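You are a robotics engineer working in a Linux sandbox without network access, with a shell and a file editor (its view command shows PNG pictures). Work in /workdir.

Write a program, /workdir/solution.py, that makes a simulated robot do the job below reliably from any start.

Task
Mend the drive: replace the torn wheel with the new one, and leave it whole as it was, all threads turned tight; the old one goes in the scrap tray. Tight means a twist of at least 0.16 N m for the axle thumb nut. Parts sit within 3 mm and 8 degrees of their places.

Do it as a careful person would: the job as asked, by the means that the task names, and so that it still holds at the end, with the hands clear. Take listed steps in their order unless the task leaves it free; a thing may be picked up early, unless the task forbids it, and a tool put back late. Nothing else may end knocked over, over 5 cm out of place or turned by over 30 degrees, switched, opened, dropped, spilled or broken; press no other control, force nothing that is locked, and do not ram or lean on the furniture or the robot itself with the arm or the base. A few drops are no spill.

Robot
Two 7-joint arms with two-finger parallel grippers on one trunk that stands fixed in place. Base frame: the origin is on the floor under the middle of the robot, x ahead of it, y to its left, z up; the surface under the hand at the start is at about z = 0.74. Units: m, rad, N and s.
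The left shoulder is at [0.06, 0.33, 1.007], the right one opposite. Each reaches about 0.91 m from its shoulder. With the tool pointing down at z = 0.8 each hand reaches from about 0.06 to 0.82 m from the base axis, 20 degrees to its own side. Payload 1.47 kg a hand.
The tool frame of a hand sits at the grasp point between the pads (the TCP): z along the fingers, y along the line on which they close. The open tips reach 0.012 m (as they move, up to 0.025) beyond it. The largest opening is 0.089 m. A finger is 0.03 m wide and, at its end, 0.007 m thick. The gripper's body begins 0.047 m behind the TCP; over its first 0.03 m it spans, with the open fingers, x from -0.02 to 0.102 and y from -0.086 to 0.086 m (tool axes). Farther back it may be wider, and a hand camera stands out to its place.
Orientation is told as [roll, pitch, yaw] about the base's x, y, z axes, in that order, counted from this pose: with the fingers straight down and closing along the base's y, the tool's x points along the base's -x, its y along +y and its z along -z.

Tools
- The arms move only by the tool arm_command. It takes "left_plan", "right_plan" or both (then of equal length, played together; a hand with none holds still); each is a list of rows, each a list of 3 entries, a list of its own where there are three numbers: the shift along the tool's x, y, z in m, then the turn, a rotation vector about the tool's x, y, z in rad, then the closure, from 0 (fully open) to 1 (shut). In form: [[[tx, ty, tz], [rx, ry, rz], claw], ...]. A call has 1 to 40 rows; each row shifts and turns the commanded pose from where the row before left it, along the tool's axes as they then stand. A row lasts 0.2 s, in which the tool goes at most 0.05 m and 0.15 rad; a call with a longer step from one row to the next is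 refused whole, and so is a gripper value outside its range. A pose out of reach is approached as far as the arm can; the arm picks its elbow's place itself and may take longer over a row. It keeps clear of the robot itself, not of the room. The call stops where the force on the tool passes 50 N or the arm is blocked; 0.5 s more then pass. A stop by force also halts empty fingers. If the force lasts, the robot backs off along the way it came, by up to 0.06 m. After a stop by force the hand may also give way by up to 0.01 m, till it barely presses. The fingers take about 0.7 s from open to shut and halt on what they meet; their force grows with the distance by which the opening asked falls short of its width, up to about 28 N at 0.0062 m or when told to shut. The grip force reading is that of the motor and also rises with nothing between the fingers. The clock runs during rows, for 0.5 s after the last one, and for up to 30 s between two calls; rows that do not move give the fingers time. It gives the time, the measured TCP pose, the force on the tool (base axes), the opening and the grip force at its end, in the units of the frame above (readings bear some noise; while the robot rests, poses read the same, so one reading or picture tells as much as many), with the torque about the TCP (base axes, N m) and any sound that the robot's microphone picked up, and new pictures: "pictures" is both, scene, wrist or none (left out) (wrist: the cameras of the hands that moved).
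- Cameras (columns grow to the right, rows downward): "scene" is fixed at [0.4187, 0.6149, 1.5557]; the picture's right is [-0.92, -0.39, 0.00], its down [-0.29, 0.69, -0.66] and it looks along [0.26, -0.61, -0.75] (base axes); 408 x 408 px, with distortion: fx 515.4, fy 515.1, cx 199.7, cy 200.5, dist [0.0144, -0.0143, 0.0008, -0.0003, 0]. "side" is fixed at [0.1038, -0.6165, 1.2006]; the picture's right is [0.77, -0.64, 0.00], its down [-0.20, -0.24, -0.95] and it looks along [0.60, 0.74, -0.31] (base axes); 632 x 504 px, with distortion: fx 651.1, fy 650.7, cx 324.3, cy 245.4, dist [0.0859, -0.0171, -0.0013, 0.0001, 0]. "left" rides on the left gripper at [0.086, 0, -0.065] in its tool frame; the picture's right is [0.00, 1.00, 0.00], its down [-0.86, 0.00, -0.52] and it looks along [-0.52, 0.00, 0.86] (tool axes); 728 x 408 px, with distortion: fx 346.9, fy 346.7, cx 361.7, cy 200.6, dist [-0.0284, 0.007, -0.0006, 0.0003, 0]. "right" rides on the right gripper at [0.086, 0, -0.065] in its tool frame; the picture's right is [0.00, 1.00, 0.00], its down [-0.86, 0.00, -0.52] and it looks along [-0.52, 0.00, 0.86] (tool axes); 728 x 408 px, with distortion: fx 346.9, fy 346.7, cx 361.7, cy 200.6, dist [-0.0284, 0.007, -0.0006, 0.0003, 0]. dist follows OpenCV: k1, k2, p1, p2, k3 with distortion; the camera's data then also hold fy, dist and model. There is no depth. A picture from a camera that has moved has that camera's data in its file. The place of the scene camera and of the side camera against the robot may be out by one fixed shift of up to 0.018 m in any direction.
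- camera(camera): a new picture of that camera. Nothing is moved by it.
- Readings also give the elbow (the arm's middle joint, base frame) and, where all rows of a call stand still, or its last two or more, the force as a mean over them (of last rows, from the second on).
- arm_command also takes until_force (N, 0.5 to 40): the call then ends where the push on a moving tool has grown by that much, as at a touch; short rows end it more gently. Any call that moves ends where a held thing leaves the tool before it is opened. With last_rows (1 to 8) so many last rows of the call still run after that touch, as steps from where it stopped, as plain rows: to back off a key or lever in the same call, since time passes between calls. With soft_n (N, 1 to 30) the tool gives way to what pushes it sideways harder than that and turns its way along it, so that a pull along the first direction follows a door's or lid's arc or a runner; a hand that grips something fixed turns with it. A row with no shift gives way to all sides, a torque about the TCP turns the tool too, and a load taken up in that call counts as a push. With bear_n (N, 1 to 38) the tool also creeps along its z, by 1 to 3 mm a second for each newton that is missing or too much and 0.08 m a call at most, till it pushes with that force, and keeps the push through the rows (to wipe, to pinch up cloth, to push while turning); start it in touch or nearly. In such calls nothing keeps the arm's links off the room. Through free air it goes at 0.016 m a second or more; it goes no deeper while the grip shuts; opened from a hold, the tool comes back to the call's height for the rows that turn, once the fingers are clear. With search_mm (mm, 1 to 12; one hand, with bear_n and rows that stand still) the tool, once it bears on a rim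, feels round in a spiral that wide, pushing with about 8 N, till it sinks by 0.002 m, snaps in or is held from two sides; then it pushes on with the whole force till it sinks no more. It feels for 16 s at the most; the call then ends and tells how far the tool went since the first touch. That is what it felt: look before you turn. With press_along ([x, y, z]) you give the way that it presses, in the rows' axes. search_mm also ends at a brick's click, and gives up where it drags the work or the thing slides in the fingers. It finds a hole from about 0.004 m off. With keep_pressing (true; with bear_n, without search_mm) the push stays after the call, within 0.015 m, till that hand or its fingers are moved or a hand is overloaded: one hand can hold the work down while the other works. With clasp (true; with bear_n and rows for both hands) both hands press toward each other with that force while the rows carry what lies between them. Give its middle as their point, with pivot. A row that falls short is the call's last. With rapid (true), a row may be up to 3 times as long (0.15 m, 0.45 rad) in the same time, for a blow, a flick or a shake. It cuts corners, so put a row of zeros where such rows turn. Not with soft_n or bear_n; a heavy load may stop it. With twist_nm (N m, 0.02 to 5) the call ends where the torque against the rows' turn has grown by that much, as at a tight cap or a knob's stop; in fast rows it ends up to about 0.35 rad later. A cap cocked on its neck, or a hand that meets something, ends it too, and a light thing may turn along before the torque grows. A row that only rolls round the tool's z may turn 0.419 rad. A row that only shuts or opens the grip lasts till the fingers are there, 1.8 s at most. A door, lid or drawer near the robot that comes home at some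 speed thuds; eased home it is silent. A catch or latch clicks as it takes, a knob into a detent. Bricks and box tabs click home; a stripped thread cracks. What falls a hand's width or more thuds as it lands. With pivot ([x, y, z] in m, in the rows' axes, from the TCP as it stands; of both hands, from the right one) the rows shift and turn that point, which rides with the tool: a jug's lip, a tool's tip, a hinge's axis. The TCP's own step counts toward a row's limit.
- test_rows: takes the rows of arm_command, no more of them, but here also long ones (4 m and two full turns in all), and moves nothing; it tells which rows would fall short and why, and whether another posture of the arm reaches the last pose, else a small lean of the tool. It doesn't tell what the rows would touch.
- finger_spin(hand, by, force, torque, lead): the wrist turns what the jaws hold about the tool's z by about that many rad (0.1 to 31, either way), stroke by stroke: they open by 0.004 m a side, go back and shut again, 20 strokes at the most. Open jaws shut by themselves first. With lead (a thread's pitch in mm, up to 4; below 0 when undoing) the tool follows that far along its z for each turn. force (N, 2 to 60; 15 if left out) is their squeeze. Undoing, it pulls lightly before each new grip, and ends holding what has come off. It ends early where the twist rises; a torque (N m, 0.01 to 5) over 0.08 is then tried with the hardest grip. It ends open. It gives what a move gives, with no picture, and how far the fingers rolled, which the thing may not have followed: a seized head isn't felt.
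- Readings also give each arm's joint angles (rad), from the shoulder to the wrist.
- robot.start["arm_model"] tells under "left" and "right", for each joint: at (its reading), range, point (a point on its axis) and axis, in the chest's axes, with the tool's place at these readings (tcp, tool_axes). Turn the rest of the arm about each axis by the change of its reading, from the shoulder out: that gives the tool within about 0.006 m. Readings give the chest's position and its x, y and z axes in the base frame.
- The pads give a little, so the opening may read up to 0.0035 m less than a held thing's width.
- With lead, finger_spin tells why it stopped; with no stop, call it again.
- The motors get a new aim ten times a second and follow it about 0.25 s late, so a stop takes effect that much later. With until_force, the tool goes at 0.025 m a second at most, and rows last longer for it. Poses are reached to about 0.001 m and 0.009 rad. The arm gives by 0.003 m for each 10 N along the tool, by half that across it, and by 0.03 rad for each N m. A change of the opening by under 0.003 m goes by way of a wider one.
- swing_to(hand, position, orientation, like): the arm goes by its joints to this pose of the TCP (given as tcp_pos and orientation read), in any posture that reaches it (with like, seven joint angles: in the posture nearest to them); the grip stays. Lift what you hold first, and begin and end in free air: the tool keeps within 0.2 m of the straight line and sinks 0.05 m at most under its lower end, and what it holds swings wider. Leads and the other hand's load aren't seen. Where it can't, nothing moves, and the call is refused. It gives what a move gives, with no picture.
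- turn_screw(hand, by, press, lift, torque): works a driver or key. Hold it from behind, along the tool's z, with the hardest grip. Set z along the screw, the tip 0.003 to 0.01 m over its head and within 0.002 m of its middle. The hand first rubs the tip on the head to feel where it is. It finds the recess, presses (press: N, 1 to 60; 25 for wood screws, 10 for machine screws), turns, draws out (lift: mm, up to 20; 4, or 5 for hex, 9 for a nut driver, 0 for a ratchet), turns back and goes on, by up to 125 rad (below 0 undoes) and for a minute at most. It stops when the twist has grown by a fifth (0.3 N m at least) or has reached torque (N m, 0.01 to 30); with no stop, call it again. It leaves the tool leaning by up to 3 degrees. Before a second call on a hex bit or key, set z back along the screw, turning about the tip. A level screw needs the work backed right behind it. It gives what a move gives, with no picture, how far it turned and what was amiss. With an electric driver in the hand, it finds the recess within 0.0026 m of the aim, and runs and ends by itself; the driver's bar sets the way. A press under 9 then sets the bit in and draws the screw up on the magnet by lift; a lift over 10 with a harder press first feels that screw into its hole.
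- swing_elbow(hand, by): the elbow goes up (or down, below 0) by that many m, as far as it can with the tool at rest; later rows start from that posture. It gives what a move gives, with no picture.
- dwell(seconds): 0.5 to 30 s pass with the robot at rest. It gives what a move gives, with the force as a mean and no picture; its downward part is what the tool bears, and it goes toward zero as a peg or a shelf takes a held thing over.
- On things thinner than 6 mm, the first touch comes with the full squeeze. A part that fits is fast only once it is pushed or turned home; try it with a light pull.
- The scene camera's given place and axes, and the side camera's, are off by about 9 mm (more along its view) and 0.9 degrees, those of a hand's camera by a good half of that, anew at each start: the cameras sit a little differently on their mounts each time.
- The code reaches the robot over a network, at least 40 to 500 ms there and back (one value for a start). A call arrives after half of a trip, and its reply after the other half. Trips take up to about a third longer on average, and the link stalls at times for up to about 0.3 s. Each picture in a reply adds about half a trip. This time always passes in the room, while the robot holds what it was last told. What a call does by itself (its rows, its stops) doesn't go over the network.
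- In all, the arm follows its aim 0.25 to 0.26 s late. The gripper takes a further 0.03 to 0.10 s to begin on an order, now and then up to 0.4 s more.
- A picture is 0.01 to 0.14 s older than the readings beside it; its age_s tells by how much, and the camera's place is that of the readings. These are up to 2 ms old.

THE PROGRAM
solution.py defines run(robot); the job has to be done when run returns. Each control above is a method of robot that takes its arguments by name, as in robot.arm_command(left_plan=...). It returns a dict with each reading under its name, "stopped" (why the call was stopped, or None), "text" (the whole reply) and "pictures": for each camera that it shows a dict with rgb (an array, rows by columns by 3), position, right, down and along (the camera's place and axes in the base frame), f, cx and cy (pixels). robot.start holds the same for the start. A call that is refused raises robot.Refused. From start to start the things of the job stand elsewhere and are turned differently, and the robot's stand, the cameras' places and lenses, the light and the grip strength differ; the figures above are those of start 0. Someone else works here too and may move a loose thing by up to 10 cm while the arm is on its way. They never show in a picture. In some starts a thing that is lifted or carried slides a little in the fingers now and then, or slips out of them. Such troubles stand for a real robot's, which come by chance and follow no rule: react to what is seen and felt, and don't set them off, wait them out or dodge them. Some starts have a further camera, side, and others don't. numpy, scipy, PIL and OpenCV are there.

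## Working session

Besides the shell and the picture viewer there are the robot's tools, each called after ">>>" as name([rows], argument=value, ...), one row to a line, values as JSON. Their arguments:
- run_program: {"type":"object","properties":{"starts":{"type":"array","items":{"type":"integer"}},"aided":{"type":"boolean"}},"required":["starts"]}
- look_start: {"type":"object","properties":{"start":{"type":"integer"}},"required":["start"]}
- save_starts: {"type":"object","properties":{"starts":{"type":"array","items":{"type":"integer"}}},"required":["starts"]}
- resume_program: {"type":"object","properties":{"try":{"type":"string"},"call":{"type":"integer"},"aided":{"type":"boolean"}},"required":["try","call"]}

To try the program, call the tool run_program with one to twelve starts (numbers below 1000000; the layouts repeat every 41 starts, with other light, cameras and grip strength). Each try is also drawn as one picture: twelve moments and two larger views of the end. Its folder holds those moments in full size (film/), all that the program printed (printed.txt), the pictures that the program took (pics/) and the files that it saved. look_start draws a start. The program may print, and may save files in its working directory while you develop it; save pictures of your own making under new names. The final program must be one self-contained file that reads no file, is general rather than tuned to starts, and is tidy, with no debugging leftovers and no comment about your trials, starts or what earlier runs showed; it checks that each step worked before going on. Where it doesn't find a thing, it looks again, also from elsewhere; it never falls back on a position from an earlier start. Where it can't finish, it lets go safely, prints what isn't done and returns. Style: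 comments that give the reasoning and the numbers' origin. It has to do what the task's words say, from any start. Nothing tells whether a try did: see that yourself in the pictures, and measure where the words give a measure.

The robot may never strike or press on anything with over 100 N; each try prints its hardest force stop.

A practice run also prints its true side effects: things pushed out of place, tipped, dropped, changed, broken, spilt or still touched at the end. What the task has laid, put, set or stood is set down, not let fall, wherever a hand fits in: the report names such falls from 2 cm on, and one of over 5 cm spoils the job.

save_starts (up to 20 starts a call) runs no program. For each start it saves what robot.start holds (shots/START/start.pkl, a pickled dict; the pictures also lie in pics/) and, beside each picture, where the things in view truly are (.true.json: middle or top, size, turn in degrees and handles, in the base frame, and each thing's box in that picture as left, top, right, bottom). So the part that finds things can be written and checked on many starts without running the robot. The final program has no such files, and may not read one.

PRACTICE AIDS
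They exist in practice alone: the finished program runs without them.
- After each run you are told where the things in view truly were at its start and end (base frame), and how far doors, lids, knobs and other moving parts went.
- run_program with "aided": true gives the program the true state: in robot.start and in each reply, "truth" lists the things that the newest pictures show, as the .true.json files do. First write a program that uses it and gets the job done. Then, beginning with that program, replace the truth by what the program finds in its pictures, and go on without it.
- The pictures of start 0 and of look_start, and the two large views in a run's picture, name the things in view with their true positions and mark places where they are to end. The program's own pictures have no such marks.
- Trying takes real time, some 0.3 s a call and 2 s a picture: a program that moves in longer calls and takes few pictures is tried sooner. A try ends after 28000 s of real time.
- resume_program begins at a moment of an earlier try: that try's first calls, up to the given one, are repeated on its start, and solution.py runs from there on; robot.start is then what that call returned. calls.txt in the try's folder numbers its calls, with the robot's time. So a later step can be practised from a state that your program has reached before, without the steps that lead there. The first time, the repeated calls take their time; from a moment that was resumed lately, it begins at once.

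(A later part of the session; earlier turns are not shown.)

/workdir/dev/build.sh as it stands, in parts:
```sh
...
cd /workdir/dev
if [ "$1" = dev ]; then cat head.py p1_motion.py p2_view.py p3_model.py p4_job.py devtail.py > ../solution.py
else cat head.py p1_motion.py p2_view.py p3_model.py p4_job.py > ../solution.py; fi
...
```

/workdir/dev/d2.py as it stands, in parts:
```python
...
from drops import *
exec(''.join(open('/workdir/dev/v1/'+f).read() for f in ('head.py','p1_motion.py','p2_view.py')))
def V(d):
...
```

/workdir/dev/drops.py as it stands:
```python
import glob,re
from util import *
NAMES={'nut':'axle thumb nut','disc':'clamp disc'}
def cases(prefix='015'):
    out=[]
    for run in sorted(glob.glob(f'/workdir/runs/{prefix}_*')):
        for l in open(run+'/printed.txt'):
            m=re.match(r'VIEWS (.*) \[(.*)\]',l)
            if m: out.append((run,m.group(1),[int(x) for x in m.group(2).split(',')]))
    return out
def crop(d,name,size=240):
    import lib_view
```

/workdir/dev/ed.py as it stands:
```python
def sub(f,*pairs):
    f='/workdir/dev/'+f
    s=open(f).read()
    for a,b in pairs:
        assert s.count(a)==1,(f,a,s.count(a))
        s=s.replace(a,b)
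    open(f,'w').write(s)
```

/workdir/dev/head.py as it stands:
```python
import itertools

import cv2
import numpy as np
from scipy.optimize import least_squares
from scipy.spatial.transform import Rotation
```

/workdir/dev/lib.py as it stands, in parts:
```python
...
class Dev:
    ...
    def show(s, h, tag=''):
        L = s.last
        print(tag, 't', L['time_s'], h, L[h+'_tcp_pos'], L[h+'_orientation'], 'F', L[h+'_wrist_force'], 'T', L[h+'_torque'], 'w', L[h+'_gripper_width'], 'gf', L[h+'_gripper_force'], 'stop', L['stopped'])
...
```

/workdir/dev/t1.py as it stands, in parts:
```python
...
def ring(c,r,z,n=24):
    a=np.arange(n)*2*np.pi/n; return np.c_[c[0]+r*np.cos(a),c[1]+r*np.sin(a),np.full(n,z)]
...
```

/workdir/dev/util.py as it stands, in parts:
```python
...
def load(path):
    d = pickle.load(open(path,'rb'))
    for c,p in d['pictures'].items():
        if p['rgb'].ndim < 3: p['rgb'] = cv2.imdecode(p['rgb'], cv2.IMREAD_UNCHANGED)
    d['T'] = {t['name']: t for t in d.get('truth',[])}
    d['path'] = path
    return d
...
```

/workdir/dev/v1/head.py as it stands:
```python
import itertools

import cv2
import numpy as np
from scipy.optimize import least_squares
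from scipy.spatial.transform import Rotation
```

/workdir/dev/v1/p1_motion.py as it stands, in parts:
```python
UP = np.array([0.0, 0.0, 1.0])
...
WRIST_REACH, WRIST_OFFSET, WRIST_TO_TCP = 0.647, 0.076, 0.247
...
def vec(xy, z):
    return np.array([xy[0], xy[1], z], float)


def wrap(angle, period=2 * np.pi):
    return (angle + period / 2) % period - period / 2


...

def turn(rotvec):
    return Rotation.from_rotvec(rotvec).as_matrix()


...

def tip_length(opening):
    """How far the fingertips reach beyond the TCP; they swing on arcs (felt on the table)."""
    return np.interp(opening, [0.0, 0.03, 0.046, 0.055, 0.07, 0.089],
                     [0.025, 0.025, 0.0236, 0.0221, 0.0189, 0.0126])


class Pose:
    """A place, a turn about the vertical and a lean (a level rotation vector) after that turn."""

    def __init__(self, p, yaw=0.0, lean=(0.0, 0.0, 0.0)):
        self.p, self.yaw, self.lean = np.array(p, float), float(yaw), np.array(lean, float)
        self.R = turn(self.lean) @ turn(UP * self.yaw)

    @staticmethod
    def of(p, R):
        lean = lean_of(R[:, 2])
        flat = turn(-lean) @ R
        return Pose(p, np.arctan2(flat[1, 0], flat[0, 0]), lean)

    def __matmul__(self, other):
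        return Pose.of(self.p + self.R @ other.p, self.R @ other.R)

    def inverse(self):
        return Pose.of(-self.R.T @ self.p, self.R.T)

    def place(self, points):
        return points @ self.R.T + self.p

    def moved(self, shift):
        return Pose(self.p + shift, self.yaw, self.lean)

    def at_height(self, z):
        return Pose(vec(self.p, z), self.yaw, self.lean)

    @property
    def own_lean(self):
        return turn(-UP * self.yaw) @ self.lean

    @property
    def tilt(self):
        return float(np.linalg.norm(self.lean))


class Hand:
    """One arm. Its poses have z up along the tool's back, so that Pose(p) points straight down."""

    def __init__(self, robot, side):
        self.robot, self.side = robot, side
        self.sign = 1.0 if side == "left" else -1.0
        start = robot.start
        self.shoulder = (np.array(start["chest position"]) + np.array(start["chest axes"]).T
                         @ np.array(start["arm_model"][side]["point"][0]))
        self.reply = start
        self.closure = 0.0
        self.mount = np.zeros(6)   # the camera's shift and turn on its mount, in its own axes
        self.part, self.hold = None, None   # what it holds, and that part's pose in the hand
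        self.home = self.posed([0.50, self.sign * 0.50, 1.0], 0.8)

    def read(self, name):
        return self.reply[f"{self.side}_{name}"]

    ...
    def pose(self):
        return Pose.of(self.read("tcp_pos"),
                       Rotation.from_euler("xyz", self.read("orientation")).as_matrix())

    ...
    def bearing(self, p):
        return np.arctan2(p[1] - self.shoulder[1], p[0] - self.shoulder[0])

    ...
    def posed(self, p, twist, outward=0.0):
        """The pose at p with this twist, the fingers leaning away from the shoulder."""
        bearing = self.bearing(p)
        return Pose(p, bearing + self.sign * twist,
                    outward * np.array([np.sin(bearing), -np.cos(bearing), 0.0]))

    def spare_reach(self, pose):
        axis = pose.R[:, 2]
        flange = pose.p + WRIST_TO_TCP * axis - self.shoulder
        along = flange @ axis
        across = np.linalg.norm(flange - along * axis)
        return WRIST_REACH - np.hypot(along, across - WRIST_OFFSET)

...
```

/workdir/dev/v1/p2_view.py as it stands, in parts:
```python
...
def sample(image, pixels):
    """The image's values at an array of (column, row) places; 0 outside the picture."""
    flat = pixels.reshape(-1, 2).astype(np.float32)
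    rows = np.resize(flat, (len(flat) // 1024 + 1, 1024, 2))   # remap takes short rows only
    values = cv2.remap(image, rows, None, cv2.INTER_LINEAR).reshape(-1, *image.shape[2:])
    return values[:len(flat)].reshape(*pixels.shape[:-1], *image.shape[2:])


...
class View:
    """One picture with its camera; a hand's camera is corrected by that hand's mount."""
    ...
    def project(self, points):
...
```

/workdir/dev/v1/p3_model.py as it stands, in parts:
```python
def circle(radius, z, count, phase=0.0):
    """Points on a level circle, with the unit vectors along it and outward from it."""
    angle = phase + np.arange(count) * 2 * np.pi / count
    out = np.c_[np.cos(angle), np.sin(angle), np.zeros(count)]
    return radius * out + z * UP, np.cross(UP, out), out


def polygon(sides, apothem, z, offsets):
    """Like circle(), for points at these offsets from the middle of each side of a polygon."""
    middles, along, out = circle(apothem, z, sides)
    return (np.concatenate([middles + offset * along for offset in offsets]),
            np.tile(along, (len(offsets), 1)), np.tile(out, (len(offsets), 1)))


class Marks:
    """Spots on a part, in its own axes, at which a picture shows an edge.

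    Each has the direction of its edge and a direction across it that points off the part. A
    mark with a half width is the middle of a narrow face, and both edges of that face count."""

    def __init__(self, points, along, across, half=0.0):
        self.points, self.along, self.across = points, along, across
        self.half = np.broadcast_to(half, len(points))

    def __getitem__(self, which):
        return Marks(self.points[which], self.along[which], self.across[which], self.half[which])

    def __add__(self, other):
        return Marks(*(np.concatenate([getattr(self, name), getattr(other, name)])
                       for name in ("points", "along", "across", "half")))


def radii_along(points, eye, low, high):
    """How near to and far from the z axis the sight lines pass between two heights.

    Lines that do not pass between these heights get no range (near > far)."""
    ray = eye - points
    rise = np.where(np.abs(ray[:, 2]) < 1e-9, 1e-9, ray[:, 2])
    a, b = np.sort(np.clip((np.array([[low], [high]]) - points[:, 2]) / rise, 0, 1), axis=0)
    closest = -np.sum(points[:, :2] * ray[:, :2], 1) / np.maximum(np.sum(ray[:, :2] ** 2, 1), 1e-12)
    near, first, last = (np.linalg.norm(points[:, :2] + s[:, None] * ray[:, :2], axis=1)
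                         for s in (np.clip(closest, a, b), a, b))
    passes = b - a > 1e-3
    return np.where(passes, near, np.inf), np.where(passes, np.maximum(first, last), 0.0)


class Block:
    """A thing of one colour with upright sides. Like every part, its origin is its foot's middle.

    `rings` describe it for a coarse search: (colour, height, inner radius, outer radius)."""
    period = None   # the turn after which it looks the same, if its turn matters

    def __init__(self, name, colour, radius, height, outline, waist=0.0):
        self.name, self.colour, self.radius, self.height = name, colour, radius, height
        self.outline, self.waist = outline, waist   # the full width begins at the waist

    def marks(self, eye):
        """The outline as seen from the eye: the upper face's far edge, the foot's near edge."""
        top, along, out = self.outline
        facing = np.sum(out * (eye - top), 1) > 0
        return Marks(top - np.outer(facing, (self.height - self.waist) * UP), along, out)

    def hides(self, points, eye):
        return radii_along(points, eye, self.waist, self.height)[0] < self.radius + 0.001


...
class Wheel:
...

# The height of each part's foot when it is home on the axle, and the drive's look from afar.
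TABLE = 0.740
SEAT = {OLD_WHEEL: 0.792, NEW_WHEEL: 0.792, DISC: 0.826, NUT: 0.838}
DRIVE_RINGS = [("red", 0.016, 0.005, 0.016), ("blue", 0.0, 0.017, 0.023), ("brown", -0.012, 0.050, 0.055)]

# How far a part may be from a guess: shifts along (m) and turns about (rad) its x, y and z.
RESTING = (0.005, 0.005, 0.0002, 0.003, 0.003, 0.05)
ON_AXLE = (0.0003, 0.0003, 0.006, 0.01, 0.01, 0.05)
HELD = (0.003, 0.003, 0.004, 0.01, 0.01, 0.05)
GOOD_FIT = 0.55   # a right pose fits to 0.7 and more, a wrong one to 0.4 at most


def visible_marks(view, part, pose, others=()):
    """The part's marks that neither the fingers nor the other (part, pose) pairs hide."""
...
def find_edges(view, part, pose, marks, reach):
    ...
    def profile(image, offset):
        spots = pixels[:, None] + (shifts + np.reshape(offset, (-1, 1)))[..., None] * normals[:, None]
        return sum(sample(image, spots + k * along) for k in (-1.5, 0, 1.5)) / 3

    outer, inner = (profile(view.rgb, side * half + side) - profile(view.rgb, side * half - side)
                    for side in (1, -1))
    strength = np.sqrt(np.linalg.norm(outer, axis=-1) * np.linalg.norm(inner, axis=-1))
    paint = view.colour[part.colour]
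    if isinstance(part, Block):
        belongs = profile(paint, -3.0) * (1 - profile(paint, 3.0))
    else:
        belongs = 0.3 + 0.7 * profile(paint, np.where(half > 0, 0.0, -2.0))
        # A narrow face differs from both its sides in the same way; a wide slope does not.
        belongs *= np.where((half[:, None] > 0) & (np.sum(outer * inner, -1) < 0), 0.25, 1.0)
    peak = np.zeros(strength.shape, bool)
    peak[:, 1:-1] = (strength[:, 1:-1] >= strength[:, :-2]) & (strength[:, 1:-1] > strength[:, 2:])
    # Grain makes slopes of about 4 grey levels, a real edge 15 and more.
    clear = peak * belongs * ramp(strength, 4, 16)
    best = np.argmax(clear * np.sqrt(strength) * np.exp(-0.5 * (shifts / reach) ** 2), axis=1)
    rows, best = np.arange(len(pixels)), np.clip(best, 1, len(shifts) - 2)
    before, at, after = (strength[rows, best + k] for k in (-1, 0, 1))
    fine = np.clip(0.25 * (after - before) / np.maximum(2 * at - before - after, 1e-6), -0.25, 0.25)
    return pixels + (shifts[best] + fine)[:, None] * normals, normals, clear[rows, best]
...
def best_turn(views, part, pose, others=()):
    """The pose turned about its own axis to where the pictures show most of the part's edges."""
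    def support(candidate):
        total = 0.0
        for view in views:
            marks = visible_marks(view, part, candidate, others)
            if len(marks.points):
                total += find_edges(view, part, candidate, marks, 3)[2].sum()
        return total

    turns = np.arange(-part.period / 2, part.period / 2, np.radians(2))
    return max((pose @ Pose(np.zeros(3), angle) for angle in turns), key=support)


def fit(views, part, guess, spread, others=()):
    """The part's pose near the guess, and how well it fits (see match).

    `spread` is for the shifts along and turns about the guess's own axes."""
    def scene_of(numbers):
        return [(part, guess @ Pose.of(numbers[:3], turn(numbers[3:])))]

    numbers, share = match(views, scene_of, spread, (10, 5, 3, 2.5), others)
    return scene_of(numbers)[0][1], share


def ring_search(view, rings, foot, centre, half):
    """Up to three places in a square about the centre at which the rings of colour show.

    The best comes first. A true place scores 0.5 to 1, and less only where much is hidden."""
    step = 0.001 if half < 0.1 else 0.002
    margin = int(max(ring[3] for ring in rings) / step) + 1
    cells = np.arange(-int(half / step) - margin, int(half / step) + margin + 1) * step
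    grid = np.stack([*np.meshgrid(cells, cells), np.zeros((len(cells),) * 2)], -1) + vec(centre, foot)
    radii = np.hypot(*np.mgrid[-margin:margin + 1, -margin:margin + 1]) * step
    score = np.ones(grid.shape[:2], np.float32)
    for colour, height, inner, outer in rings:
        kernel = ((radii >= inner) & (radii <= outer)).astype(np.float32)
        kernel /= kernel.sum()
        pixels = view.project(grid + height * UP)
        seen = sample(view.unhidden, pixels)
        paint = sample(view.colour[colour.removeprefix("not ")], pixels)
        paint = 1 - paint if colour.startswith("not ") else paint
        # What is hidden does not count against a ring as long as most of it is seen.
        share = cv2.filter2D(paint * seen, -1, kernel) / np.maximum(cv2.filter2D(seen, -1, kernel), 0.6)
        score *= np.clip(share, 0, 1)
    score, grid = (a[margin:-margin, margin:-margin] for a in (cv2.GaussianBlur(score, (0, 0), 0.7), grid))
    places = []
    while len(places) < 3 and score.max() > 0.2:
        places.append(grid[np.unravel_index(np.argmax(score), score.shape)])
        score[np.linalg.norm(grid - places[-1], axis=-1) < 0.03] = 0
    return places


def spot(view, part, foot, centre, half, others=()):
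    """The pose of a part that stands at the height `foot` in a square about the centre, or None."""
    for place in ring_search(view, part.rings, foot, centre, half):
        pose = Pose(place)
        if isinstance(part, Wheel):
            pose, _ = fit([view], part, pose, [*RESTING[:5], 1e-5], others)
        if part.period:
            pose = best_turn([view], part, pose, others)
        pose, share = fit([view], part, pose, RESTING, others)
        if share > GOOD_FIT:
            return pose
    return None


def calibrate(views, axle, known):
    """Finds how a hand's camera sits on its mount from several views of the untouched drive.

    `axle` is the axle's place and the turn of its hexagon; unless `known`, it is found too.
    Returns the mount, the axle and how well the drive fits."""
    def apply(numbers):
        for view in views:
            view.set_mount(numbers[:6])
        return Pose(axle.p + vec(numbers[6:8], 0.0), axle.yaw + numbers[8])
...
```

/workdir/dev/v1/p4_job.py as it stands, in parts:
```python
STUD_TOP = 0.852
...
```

View /workdir/tmp/m.png

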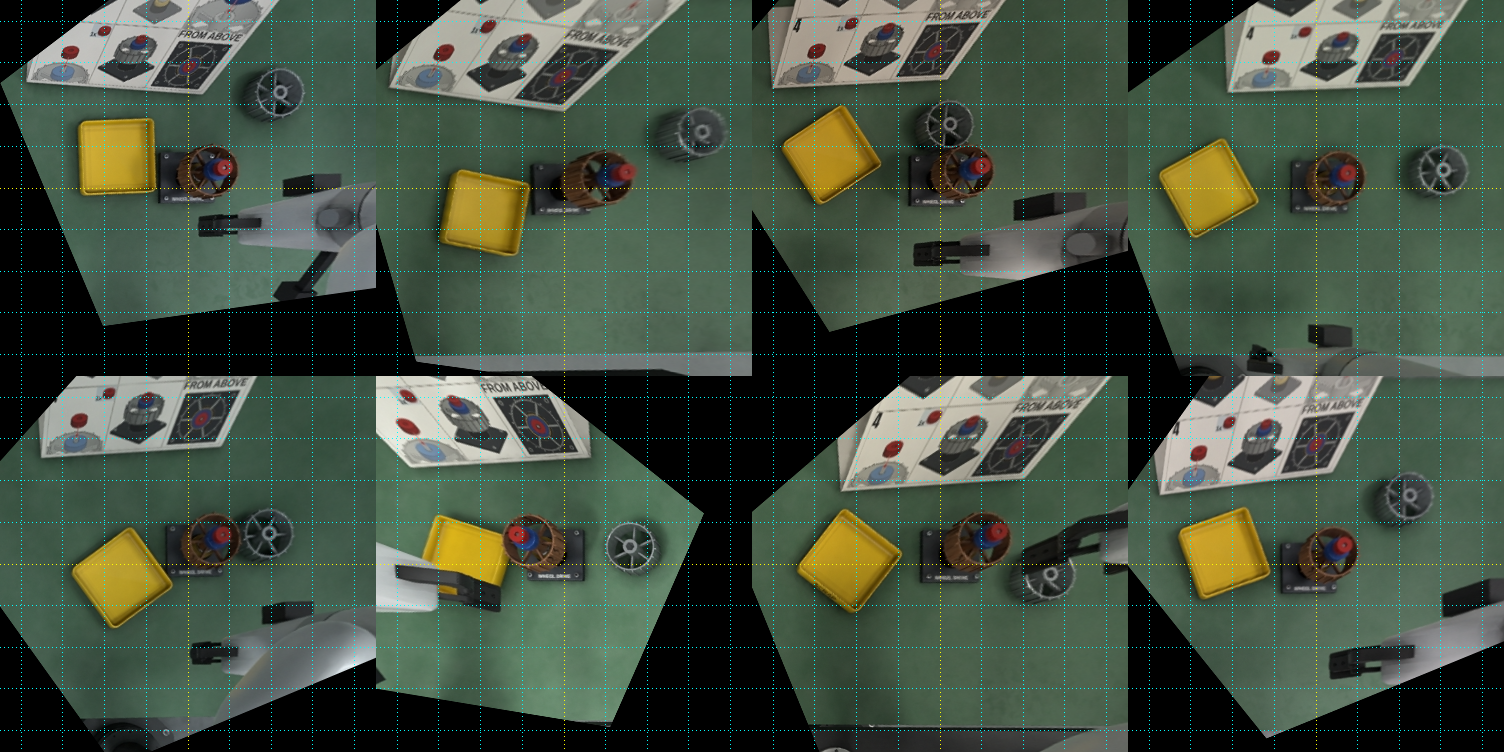

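```bash
cd /workdir/dev
python3 - <<'E'
s=open('p1_motion.py').read()
a=s.index('def turn(rotvec):'); b=s.index('def tip_length')
s=s[:a]+'''def unit(vectors):
    return vectors / np.maximum(np.linalg.norm(vectors, axis=-1, keepdims=True), 1e-9)


def turn(rotvec):
    return Rotation.from_rotvec(np.reshape(rotvec, (-1, 3))).as_matrix().reshape(*np.shape(rotvec), 3)


def lean_of(axis):
    """The shortest rotation vector that takes the vertical to this axis."""
    return unit(np.cross(UP, axis)) * np.arccos(np.clip(axis[..., 2:], -1, 1))


'''+s[b:]
a=s.index('class Pose:'); b=s.index('class Hand:')
s=s[:a]+'''class Pose:
    """A place and an attitude, or a whole array of them.

    The attitude is a matrix, or a turn about the vertical and then a lean about a level line."""

    def __init__(self, p, yaw=0.0, lean=(0.0, 0.0, 0.0), R=None):
        if R is None:
            R = turn(lean) @ turn(np.multiply.outer(yaw, UP))
        shape = np.broadcast_shapes(np.shape(p)[:-1], R.shape[:-2])
        self.p = np.broadcast_to(np.asarray(p, float), (*shape, 3))
        self.R = np.broadcast_to(R, (*shape, 3, 3))

    def __getitem__(self, which):
        return Pose(self.p[which], R=self.R[which])

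    def __matmul__(self, other):
        return Pose(self.p + (self.R @ other.p[..., None])[..., 0], R=self.R @ other.R)

    def inverse(self):
        return Pose(-(self.p[..., None, :] @ self.R)[..., 0, :], R=np.swapaxes(self.R, -1, -2))

    def place(self, points):
        turned = points @ np.swapaxes(self.R, -1, -2)
        return turned + (self.p if points.ndim == 1 else self.p[..., None, :])

    def moved(self, shift):
        return Pose(self.p + shift, R=self.R)

    def at_height(self, z):
        return Pose(vec(self.p, z), R=self.R)

    def turned(self, angle):
        """Turned about its own axis."""
        return self @ Pose(np.zeros(3), angle)

    @property
    def axis(self):
        return self.R[..., 2]

    @property
    def yaw(self):
        return np.arctan2(self.R[..., 1, 0] - self.R[..., 0, 1], self.R[..., 0, 0] + self.R[..., 1, 1])

    @property
    def own_lean(self):
        return turn(-UP * self.yaw) @ lean_of(self.axis)

    @property
    def tilt(self):
        return np.arccos(np.clip(self.axis[..., 2], -1, 1))


'''+s[b:]
open('p1_motion.py','w').write(s)
from ed import sub
sub('p1_motion.py',
('''        return Pose.of(self.read("tcp_pos"),
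                       Rotation.from_euler("xyz", self.read("orientation")).as_matrix())''',
'''        return Pose(self.read("tcp_pos"),
                    R=Rotation.from_euler("xyz", self.read("orientation")).as_matrix())'''),
('np.arctan2(p[1] - self.shoulder[1], p[0] - self.shoulder[0])','np.arctan2(p[..., 1] - self.shoulder[1], p[..., 0] - self.shoulder[0])'),
('self.posed([0.50, self.sign * 0.50, 1.0], 0.8)','self.posed(np.array([0.50, self.sign * 0.50, 1.0]), 0.8)'),
('''        axis = pose.R[:, 2]
        flange = pose.p + WRIST_TO_TCP * axis - self.shoulder
        along = flange @ axis
        across = np.linalg.norm(flange - along * axis)
''','''        flange = pose.p + WRIST_TO_TCP * pose.axis - self.shoulder
        along = np.sum(flange * pose.axis, -1)
        across = np.linalg.norm(np.cross(flange, pose.axis), axis=-1)
'''))

s=open('p3_model.py').read()
a=s.index('class Marks:'); b=s.index('def radii_along')
s=s[:a]+'''class Marks:
    """Spots on a part, in its own axes, at which a picture shows an edge.

    Each has the direction of its edge and a direction across it that points off the part. A
    mark with a half width is the middle of a narrow face, and both edges of that face count.
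    Beyond an `outer` mark the part's colour ends."""
    fields = ("points", "along", "across", "half", "outer")

    def __init__(self, points, along, across, half=0.0, outer=False):
        self.points = points
        self.along, self.across = (np.broadcast_to(a, points.shape) for a in (along, across))
        self.half, self.outer = (np.broadcast_to(a, len(points)) for a in (half, outer))

    def __getitem__(self, which):
        return Marks(*(getattr(self, name)[which] for name in self.fields))

    def __add__(self, other):
        return Marks(*(np.concatenate([getattr(self, name), getattr(other, name)])
                       for name in self.fields))

    def mirrored(self, height):
        flip = np.array([1.0, 1.0, -1.0])
        return Marks(self.points * flip + height * UP, self.along * flip, self.across * flip,
                     self.half, self.outer)


'''+s[b:]
a=s.index('class Block:'); b=s.index('# The height of each part')
s=s[:a]+'''def cylinder_outline(radius, low, high, eye):
    """The marks on a cylinder's outline as seen from the eye."""
    rim, along, out = circle(radius, 0.0, 3 * int(1000 * radius))
    facing = np.sum(out * (eye - rim), 1) > 0
    marks = (Marks(rim + high * UP, along, out + UP, outer=True)[facing != (eye[2] > high)]
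             + Marks(rim + low * UP, along, out - UP, outer=True)[facing != (eye[2] < low)])
    flanks = facing != np.roll(facing, 1)
    for z in np.linspace(low, high, 4)[1:-1]:
        marks += Marks(rim + z * UP, UP, out, outer=True)[flanks]
    return marks


def shell(inner, outer, low, high):
    """Points no more than 2 mm apart on the faces of an upright ring."""
    def steps(first, last):
        return np.linspace(first, last, 2 + int((last - first) / 0.002))

    section = [*itertools.product(steps(inner, outer), (low, high)),
               *itertools.product((inner, outer), steps(low, high))]
    return np.concatenate([circle(r, z, 1 + int(r * np.pi / 0.001))[0] for r, z in section])


def slab(xs, ys, z):
    return np.array(list(itertools.product(xs, ys, [z])))


class Part:
    """A round part. Its origin is the middle of its foot and its z axis is the axle's.

    `rings` describe it for a coarse search: (colour, height, inner radius, outer radius)."""
    period = None      # the turn after which it looks the same, if its turn matters
    two_sided = True   # either side may be up

    def __init__(self, name, colour, radius, height, waist=0.0):
        self.name, self.colour, self.radius, self.height = name, colour, radius, height
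        self.waist = waist   # where the full width begins
        self.middle = (waist + height) / 2 * UP
        self.overturned = Pose(height * UP, R=np.diag([1.0, -1.0, -1.0]))
        self.rings = [(colour, 0.03, 0.0, radius)]


class Puck(Part):
    """The disc, or the nut, which has a narrower boss under its knurled ring."""

    def __init__(self, name, colour, radius, height, bore, waist=0.0, boss=0.0):
        super().__init__(name, colour, radius, height, waist)
        self.boss, self.two_sided, self.grip_width = boss, not boss, 2 * radius
        self.rims = (radius,)
        self.surface = shell(bore, radius, 0.0, height)
        points, along, out = circle(bore, height, 12)
        self.bore = Marks(points, along, -out)

    def marks(self, eye):
        marks = cylinder_outline(self.radius, self.waist, self.height, eye)
        if self.boss:
            # Where ring and boss overlap in the picture, neither has an outline.
            boss = cylinder_outline(self.boss, 0.0, self.waist, eye)
            marks = (marks[radii_along(2 * marks.points - eye, eye, 0.0, self.waist)[0] > self.boss]
                     + boss[~self.hides(2 * boss.points - eye, eye)])
        if abs(unit(eye - self.middle)[2]) > 0.3:
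            marks += self.bore if eye[2] > 0 else self.bore.mirrored(self.height)
        return marks

    def hides(self, points, eye):
        return radii_along(points, eye, self.waist, self.height)[0] < self.radius + 0.001


class Wheel(Part):
    """A rim with 18 lugs, 6 sunken spokes, and a hub whose hexagonal bore has a flat at each."""
    period, grip_width = np.pi / 3, 0.031
    hub_radius, rim_radius, spoke_top = 0.0158, 0.0523, 0.021
    rims = (rim_radius, hub_radius)

    def __init__(self, name, colour):
        super().__init__(name, colour, 0.058, 0.034)
        self.surface = np.concatenate([
            shell(0.009, self.hub_radius, 0.0, self.height), shell(0.051, self.radius, 0.0, self.height),
            shell(self.hub_radius, 0.051, self.height - self.spoke_top, self.spoke_top)])
        lugs, along, out = circle(0.056, self.height, 18, np.radians(10))
        self.face = (Marks(*circle(self.rim_radius, self.height, 36, np.radians(5)), 0.0014)
                     + Marks(lugs, out, along, 0.001) + Marks(*circle(self.hub_radius, self.height, 24)))
        flats, along, out = polygon(6, 0.00865, self.height, (-0.002, 0.002))
        self.face += Marks(flats, along, -out)
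        self.spokes = Marks(*(np.concatenate(column) for column in zip(*(
            (points, out, along) for points, along, out in
            (circle(r, self.spoke_top, 6) for r in np.linspace(0.021, 0.047, 6))))), 0.0015)

    def marks(self, eye):
        face, spokes = self.face, self.spokes
        if eye[2] < self.height / 2:
            face, spokes = face.mirrored(self.height), spokes.mirrored(self.height)
        return face + spokes[~self.hides(spokes.points, eye)]

    def hides(self, points, eye):
        near, far = radii_along(points, eye, 0.0, self.height)
        return (near < self.hub_radius + 0.002) | ((near < self.radius) & (far > 0.049))


class Tray:
    """A square tray, with its origin and its `rings` as those of a part."""
    name, colour, period, height = "scrap tray", "yellow", np.pi / 2, 0.025
    rings = [("yellow", 0.025, 0.0, 0.084), ("yellow", 0.0, 0.0, 0.084),
             ("not yellow", 0.012, 0.125, 0.14)]

    def __init__(self):
        across = np.linspace(-0.085, 0.085, 90)
        self.surface = np.concatenate([slab(across, across, 0.004), *(
            polygon(4, side, self.height, across)[0] for side in (0.081, 0.083, 0.085))])

    def marks(self, eye):
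        """The outline as seen from the eye: the brim's far edges, the foot's near edges."""
        top, along, out = polygon(4, 0.085, self.height, np.linspace(-0.065, 0.065, 12))
        facing = np.sum(out * (eye - top), 1) > 0
        return Marks(top - np.outer(facing, self.height * UP), along, out, outer=True)

    def hides(self, points, eye):
        return np.zeros(len(points), bool)


NUT = Puck("nut", "red", 0.0157, 0.016, bore=0.0043, waist=0.0047, boss=0.0088)
DISC = Puck("disc", "blue", 0.0229, 0.012, bore=0.006)
OLD_WHEEL, NEW_WHEEL = Wheel("torn wheel", "brown"), Wheel("new wheel", "grey")
# Much else is grey too, so the new wheel is told by its rim and hub with the mat all round.
NEW_WHEEL.rings = [("grey", 0.034, 0.0503, 0.0543), ("grey", 0.034, 0.010, 0.015),
                   ("green", 0.017, 0.072, 0.082)]
TRAY = Tray()

'''+s[b:]
open('p3_model.py','w').write(s)
sub('p3_model.py',
('''    if isinstance(part, Block):
        belongs = profile(paint, -3.0) * (1 - profile(paint, 3.0))
    else:
        belongs = 0.3 + 0.7 * profile(paint, np.where(half > 0, 0.0, -2.0))
        # A narrow face differs from both its sides in the same way; a wide slope does not.
        belongs *= np.where((half[:, None] > 0) & (np.sum(outer * inner, -1) < 0), 0.25, 1.0)
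''','''    belongs = np.where(marks.outer[:, None], profile(paint, -3.0) * (1 - profile(paint, 3.0)),
                       0.3 + 0.7 * profile(paint, np.where(half > 0, 0.0, -2.0)))
    # A narrow face differs from both its sides in the same way; a wide slope does not.
    belongs *= np.where((half[:, None] > 0) & (np.sum(outer * inner, -1) < 0), 0.25, 1.0)
'''),
('(pose @ Pose(np.zeros(3), angle) for angle in turns)','(pose.turned(angle) for angle in turns)'),
('''def fit(views, part, guess, spread, others=()):
    """The part's pose near the guess, and how well it fits (see match).

    `spread` is for the shifts along and turns about the guess's own axes."""
    def scene_of(numbers):
        return [(part, guess @ Pose.of(numbers[:3], turn(numbers[3:])))]
''','''def fit(views, part, guess, spread, others=()):
    """The part's pose near the guess, and how well it fits (see match)."""
    def scene_of(numbers):
        return [(part, Pose(guess.p + numbers[:3], R=turn(numbers[3:]) @ guess.R))]
'''),
('''# How far a part may be from a guess: shifts along (m) and turns about (rad) its x, y and z.''','''# How far a part may be from a guess: shifts along (m) and turns about (rad) x, y and z.'''),
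('''HELD = (0.003, 0.003, 0.004, 0.01, 0.01, 0.05)
''','''HELD = (0.003, 0.003, 0.004, 0.01, 0.01, 0.05)
LOOSE = (0.002, 0.002, 0.002, 0.05, 0.05, 0.05)
'''),
('''    """Up to three places in a square about the centre at which the rings of colour show.

    The best comes first. A true place scores 0.5 to 1, and less only where much is hidden."""''',
'''    """The places in a square about the centre at which the rings of colour show.

    The best comes first. A true place scores 0.5 to 1, and less only where much is hidden."""'''),
('while len(places) < 3 and score.max() > 0.2:','while score.max() > 0.2:'),
('for place in ring_search(view, part.rings, foot, centre, half):','for place in ring_search(view, part.rings, foot, centre, half)[:3]:'),
('def calibrate(views, axle, known):','''def edge_distances(view, colour):
    """For each of 8 directions: how far each pixel is from such an edge near that colour."""
    smooth = cv2.GaussianBlur(view.rgb, (0, 0), 1.0)
    dx, dy = cv2.Sobel(smooth, -1, 1, 0), cv2.Sobel(smooth, -1, 0, 1)
    # Sobel gives 8 times the slope: edges of 6 grey levels a pixel, and their tails down to 3.
    edges = cv2.Canny(np.int16(dx), np.int16(dy), 24, 48) > 0
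    edges &= cv2.dilate(view.colour[colour] * view.unhidden, np.ones((5, 5))) > 0.4
    direction = np.arctan2(2 * np.sum(dx * dy, -1), np.sum(dx * dx - dy * dy, -1)) / 2 + np.pi / 2
    return np.stack([cv2.distanceTransform(
        np.uint8(~edges | (np.abs(wrap(direction - k * np.pi / 8, np.pi)) > 0.35)), cv2.DIST_L2, 3)
        for k in range(8)])


def rim_support(view, distances, part, middles, axes, slack):
    """For many poses: how many spots on the part's rims meet an edge, and how many are in sight.

    The face toward the eye counts wholly, the other one by the half of its rim that shows."""
    sight = view.eye - middles
    toward = axes * np.where(np.sum(axes * sight, 1, keepdims=True) < 0, -1, 1)
    side = unit(np.cross(toward, sight))
    half = (part.height - part.waist) / 2
    rims = np.array([circle(radius, z, 16)[0] for radius, z in
                     [(part.rims[0], -half), *((radius, half) for radius in part.rims)]])
    counts = (rims[..., 2] > 0) | (rims[..., 0] > 0.001)
    points = rims.reshape(-1, 3) @ np.stack([np.cross(side, toward), side, toward], 1) + middles[:, None]
    pixels = view.project(points).reshape(-1, *rims.shape[:2], 2)
    run = (np.roll(pixels, 1, 2) - np.roll(pixels, -1, 2))[:, counts]
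    pixels = pixels[:, counts]
    direction = np.rint(np.arctan2(run[..., 1], run[..., 0]) * 8 / np.pi).astype(int) % 8
    column, row = np.moveaxis(np.clip(np.rint(pixels), 0, view.size - 1).astype(int), -1, 0)
    seen = sample(view.unhidden, pixels)
    slack = slack * view.focal[0] / np.linalg.norm(sight, axis=1, keepdims=True)
    return np.mean(seen * np.maximum(1 - distances[direction, row, column] / slack, 0), 1), seen.mean(1)


def likely_rims(views, part, centre, half):
    """Middles and axes at which a part's rims may lie, the best first.

    Many random poses are drawn where the pictures show its colour; the better ones stay and
    take ever smaller random steps toward the edges."""
    random = np.random.default_rng(0)
    distances = [edge_distances(view, part.colour) for view in views]

    def over_views(pairs):
        found, seen = np.sum(pairs, axis=0)
        return found / np.maximum(seen, 0.6 * len(views))

    def score(middles, axes, slack):
        return np.concatenate([over_views([
            rim_support(view, table, part, middles[k:k + 5000], axes[k:k + 5000], slack)
            for view, table in zip(views, distances)]) for k in range(0, len(axes), 5000)])

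    def colour_at(view, points):
        blur = 0.5 * part.radius * view.focal[0] / np.linalg.norm(view.eye - vec(centre, TABLE))
        return [sample(cv2.GaussianBlur(image, (0, 0), blur), view.project(points))
                for image in (view.colour[part.colour] * view.unhidden, view.unhidden)]

    middles = random.uniform(vec(centre - half, TABLE), vec(centre + half, STUD_TOP + 0.015), (500000, 3))
    paint = over_views([colour_at(view, middles) for view in views])
    middles = random.choice(middles[paint >= 0.7 * min(paint.max(), 0.4)], int(5e6 * part.radius))
    axes = unit(random.normal(size=middles.shape))
    # No rim can be under the table.
    sunk = TABLE - middles[:, 2] + part.radius * np.hypot(*axes[:, :2].T) + 0.005 * np.abs(axes[:, 2])
    middles = middles + np.maximum(sunk, 0)[:, None] * UP
    best = np.argsort(-score(middles, axes, 0.008))
    for keep, slack in ((4000, 0.008), (2000, 0.006), (1000, 0.004), (500, 0.003), (200, 0.002)):
        middles, axes = middles[best[:keep]], axes[best[:keep]]
        scores = score(middles, axes, slack)
        for _ in range(20000 // keep):
            steps = random.normal(size=(2, keep, 3)) * slack / 4
            tries = middles + steps[0], unit(axes + steps[1] / part.radius)
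            better = (tried := score(*tries, slack)) > scores
            middles[better], axes[better], scores[better] = tries[0][better], tries[1][better], tried[better]
        best = np.argsort(-scores)
    return middles[best], axes[best]


def locate(views, part, centre, half, others=()):
    """The pose of a part that lies anyhow near the centre, from several views, and its fit."""
    middles, axes = likely_rims(views, part, centre, half)
    results = []
    while len(axes) and len(results) < 6:
        for axis in [axes[0] * np.sign(axes[0, 2])] if part.two_sided else [axes[0], -axes[0]]:
            pose = Pose(middles[0], lean=lean_of(axis)) @ Pose(-part.middle)
            if part.period:
                pose = best_turn(views, part, pose, others)
            results.append(fit(views, part, pose, LOOSE, others))
        unlike = (np.linalg.norm(middles - middles[0], axis=1) > 0.005) | (np.abs(axes @ axes[0]) < 0.97)
        middles, axes = middles[unlike], axes[unlike]
    return max(results, key=lambda result: result[1])


def calibrate(views, axle, known):'''),
('TABLE = 0.740\n','TABLE, STUD_TOP = 0.740, 0.852\n'))
E
cat > t20.py <<'E'
import sys,time; sys.path.insert(0,'/workdir/dev')
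from drops import *
exec(''.join(open('/workdir/dev/'+f).read() for f in ('head.py','p1_motion.py','p2_view.py','p3_model.py')))
PARTS={p.name:p for p in (NUT,DISC,OLD_WHEEL,NEW_WHEEL,TRAY)}
class FakeHand:
    part=None
    def __init__(s,d):
        side=list(d['pictures'])[0]; s.mount=d['mount']; s.opening=d[side+'_gripper_width']
        s.pose=Pose(d[side+'_tcp_pos'],R=Rotation.from_euler('xyz',d[side+'_orientation']).as_matrix())
def V(d): return View(list(d['pictures'].values())[0],FakeHand(d))
def AT(d): return {PARTS[n]:Pose(*v) for n,v in d['at'].items()}
def draw(view,part,pose,others=()):
    im=np.clip(view.rgb,0,255).astype(np.uint8).copy()
    m=visible_marks(view,part,pose,others)
    for u,v in (view.project(pose.place(m.points)) if len(m.points) else []): cv2.circle(im,(int(round(u)),int(round(v))),1,(255,255,0),-1)
    return im
if __name__=='__main__':
    rng=np.random.default_rng(1); R={}
    for run,name,ns in cases():
        key=f'{run[-2:]}:{ns[0]}'
        if len(ns)<4 or not (name in sys.argv[1].split(',') or key in sys.argv[1].split(',')): continue
        D=[load(f'{run}/v{n:03d}.pkl') for n in ns]; part=PARTS[name]
        T=[d['T'][NAMES.get(name,name)] for d in D if NAMES.get(name,name) in d['T']]
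        if not T: continue
        t=T[-1]; views=[V(d) for d in D]
        others=[(p,q) for p,q in AT(D[0]).items() if p is not part]
        c=np.array(t['centre'])+np.r_[rng.uniform(-.06,.06,2),0]
        t0=time.time(); pose,share=locate(views,part,c,0.15,others)
        e=(pose.place(part.height/2*UP)-t['centre'])*1e3; tt=t['tilt'] if part is NUT else min(t['tilt'],180-t['tilt'])
        et=np.degrees(pose.tilt)-tt
        print(key,name,'share %.2f'%share,'err',np.round(e,1),'tilt',t['tilt'],'%.1f'%et,'%.0fs'%(time.time()-t0),'BAD' if np.abs(e).max()>2.5 or abs(et)>6 else '',flush=True)
        R[key]=(name,pose.p,pose.R,share)
    pickle.dump(R,open('/workdir/tmp/loc_%s.pkl'%sys.argv[1][:4].strip(),'wb'))
E
(python3 t20.py nut > ../tmp/a.txt 2>&1 &  python3 t20.py disc > ../tmp/b.txt 2>&1; wait); cat ../tmp/a.txt ../tmp/b.txt
```

```text
16:62 nut share 0.65 err [ 0.3  0.1 -0.1] tilt 90 -1.1 7s 
17:48 nut share 0.75 err [ 0.9 -1.2  1.2] tilt 90 0.0 6s 
18:46 nut share 0.95 err [-0.1 -0.4  0.9] tilt 34 -1.1 4s 
19:48 nut share 0.86 err [-0.4  0.4  0.9] tilt 167 2.8 5s 
20:62 nut share 0.91 err [-0.5  0.1  0.5] tilt 49 -0.3 5s 
21:47 nut share 0.88 err [0.4 0.6 0.4] tilt 143 1.9 5s 
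22:50 nut share 0.85 err [-0.3  0.7  1. ] tilt 180 -2.3 4s 
22:72 nut share 0.48 err [-0.6  0.2  0.6] tilt 106 -0.1 4s 
23:52 nut share 0.93 err [0.3 0.1 0.7] tilt 164 0.0 5s 
24:66 nut share 0.87 err [0.  0.5 0.5] tilt 180 -2.5 4s 
24:90 nut share 0.86 err [-0.4 -0.   0.5] tilt 180 -2.5 5s 
25:48 nut share 0.88 err [-0.2 -0.8  0.9] tilt 180 -2.6 6s 
25:69 nut share 0.61 err [-0.1 -0.  -0.1] tilt 115 0.5 4s 
26:46 nut share 0.68 err [0.2 0.3 0.6] tilt 90 0.5 4s 
28:83 nut share 0.93 err [ 0.1 -0.2  0.3] tilt 27 -1.3 4s 
16:103 disc share 0.91 err [-0.6  0.3  1.9] tilt 180 1.0 7s 
16:125 disc share 0.83 err [ 0.4 -0.3  0.6] tilt 125 1.0 7s 
17:84 disc share 0.88 err [ 0.1 -0.9 -0.1] tilt 0 0.8 6s 
18:68 disc share 0.87 err [-0.  -0.5 -0.2] tilt 170 -0.7 5s 
19:68 disc share 0.91 err [ 0.1  0.2 -0. ] tilt 0 0.4 5s 
20:81 disc share 0.95 err [-0.1  0.1  0.1] tilt 151 0.0 5s 
21:84 disc share 0.87 err [-0.1  0.2  0.1] tilt 90 -0.8 4s 
23:91 disc share 0.92 err [-0.1  0.5  0.2] tilt 26 0.5 4s 
24:114 disc share 0.95 err [-0.9  0.2  0.4] tilt 168 0.4 5s 
25:104 disc share 0.90 err [ 0.1  0.  -0.3] tilt 0 0.9 7s 
26:67 disc share 0.93 err [ 0.2 -0.1  0.7] tilt 145 0.2 6s 
28:105 disc share 0.68 err [ 0.1 -0.5  0.2] tilt 26 2.0 5s 
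```

```bash
cd /workdir; ls dev dev/v1; wc -l dev/*.py dev/v1/*.py; cat dev/build.sh
```

```text
dev:
build.sh
d1.py
d2.py
d3.py
d4.py
d5.py
devtail.py
drops.py
e1.py
e2.py
e3.py
e4.py
e5.py
e6.py
e7.py
e8.py
ed.py
head.py
lg.sh
lib.py
p1_motion.py
p2_view.py
p3_model.py
p3_model_old.py
p4_job.py
pv.py
rec.py
summ.py
t1.py
t10.py
t11.py
t12.py
t13.py
t2.py
t20.py
t3.py
t4.py
t5.py
t6.py
t7.py
t8.py
t9.py
util.py
v1

dev/v1:
devtail.py
head.py
p1_motion.py
p2_view.py
p3_model.py
p3_model_old.py
p4_job.py
    14 dev/d1.py
    20 dev/d2.py
    12 dev/d3.py
     6 dev/d4.py
    13 dev/d5.py
    58 dev/devtail.py
    12 dev/drops.py
    18 dev/e1.py
    24 dev/e2.py
    61 dev/e3.py
    60 dev/e4.py
    18 dev/e5.py
    55 dev/e6.py
    28 dev/e7.py
    50 dev/e8.py
     7 dev/ed.py
     7 dev/head.py
    57 dev/lib.py
   280 dev/p1_motion.py
   106 dev/p2_view.py
   474 dev/p3_model.py
   116 dev/p3_model_old.py
   518 dev/p4_job.py
     9 dev/pv.py
    26 dev/rec.py
    15 dev/summ.py
    29 dev/t1.py
    28 dev/t10.py
    21 dev/t11.py
    19 dev/t12.py
    30 dev/t13.py
    41 dev/t2.py
    33 dev/t20.py
    24 dev/t3.py
    15 dev/t4.py
    13 dev/t5.py
     6 dev/t6.py
    20 dev/t7.py
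    16 dev/t8.py
     9 dev/t9.py
    18 dev/util.py
    58 dev/v1/devtail.py
     7 dev/v1/head.py
   263 dev/v1/p1_motion.py
   106 dev/v1/p2_view.py
   328 dev/v1/p3_model.py
   116 dev/v1/p3_model_old.py
   518 dev/v1/p4_job.py
  3782 total
#!/bin/sh
cd /workdir/dev
if [ "$1" = dev ]; then cat head.py p1_motion.py p2_view.py p3_model.py p4_job.py devtail.py > ../solution.py
else cat head.py p1_motion.py p2_view.py p3_model.py p4_job.py > ../solution.py; fi
python3 -c "import ast;ast.parse(open('/workdir/solution.py').read())" && wc -l ../solution.py
```

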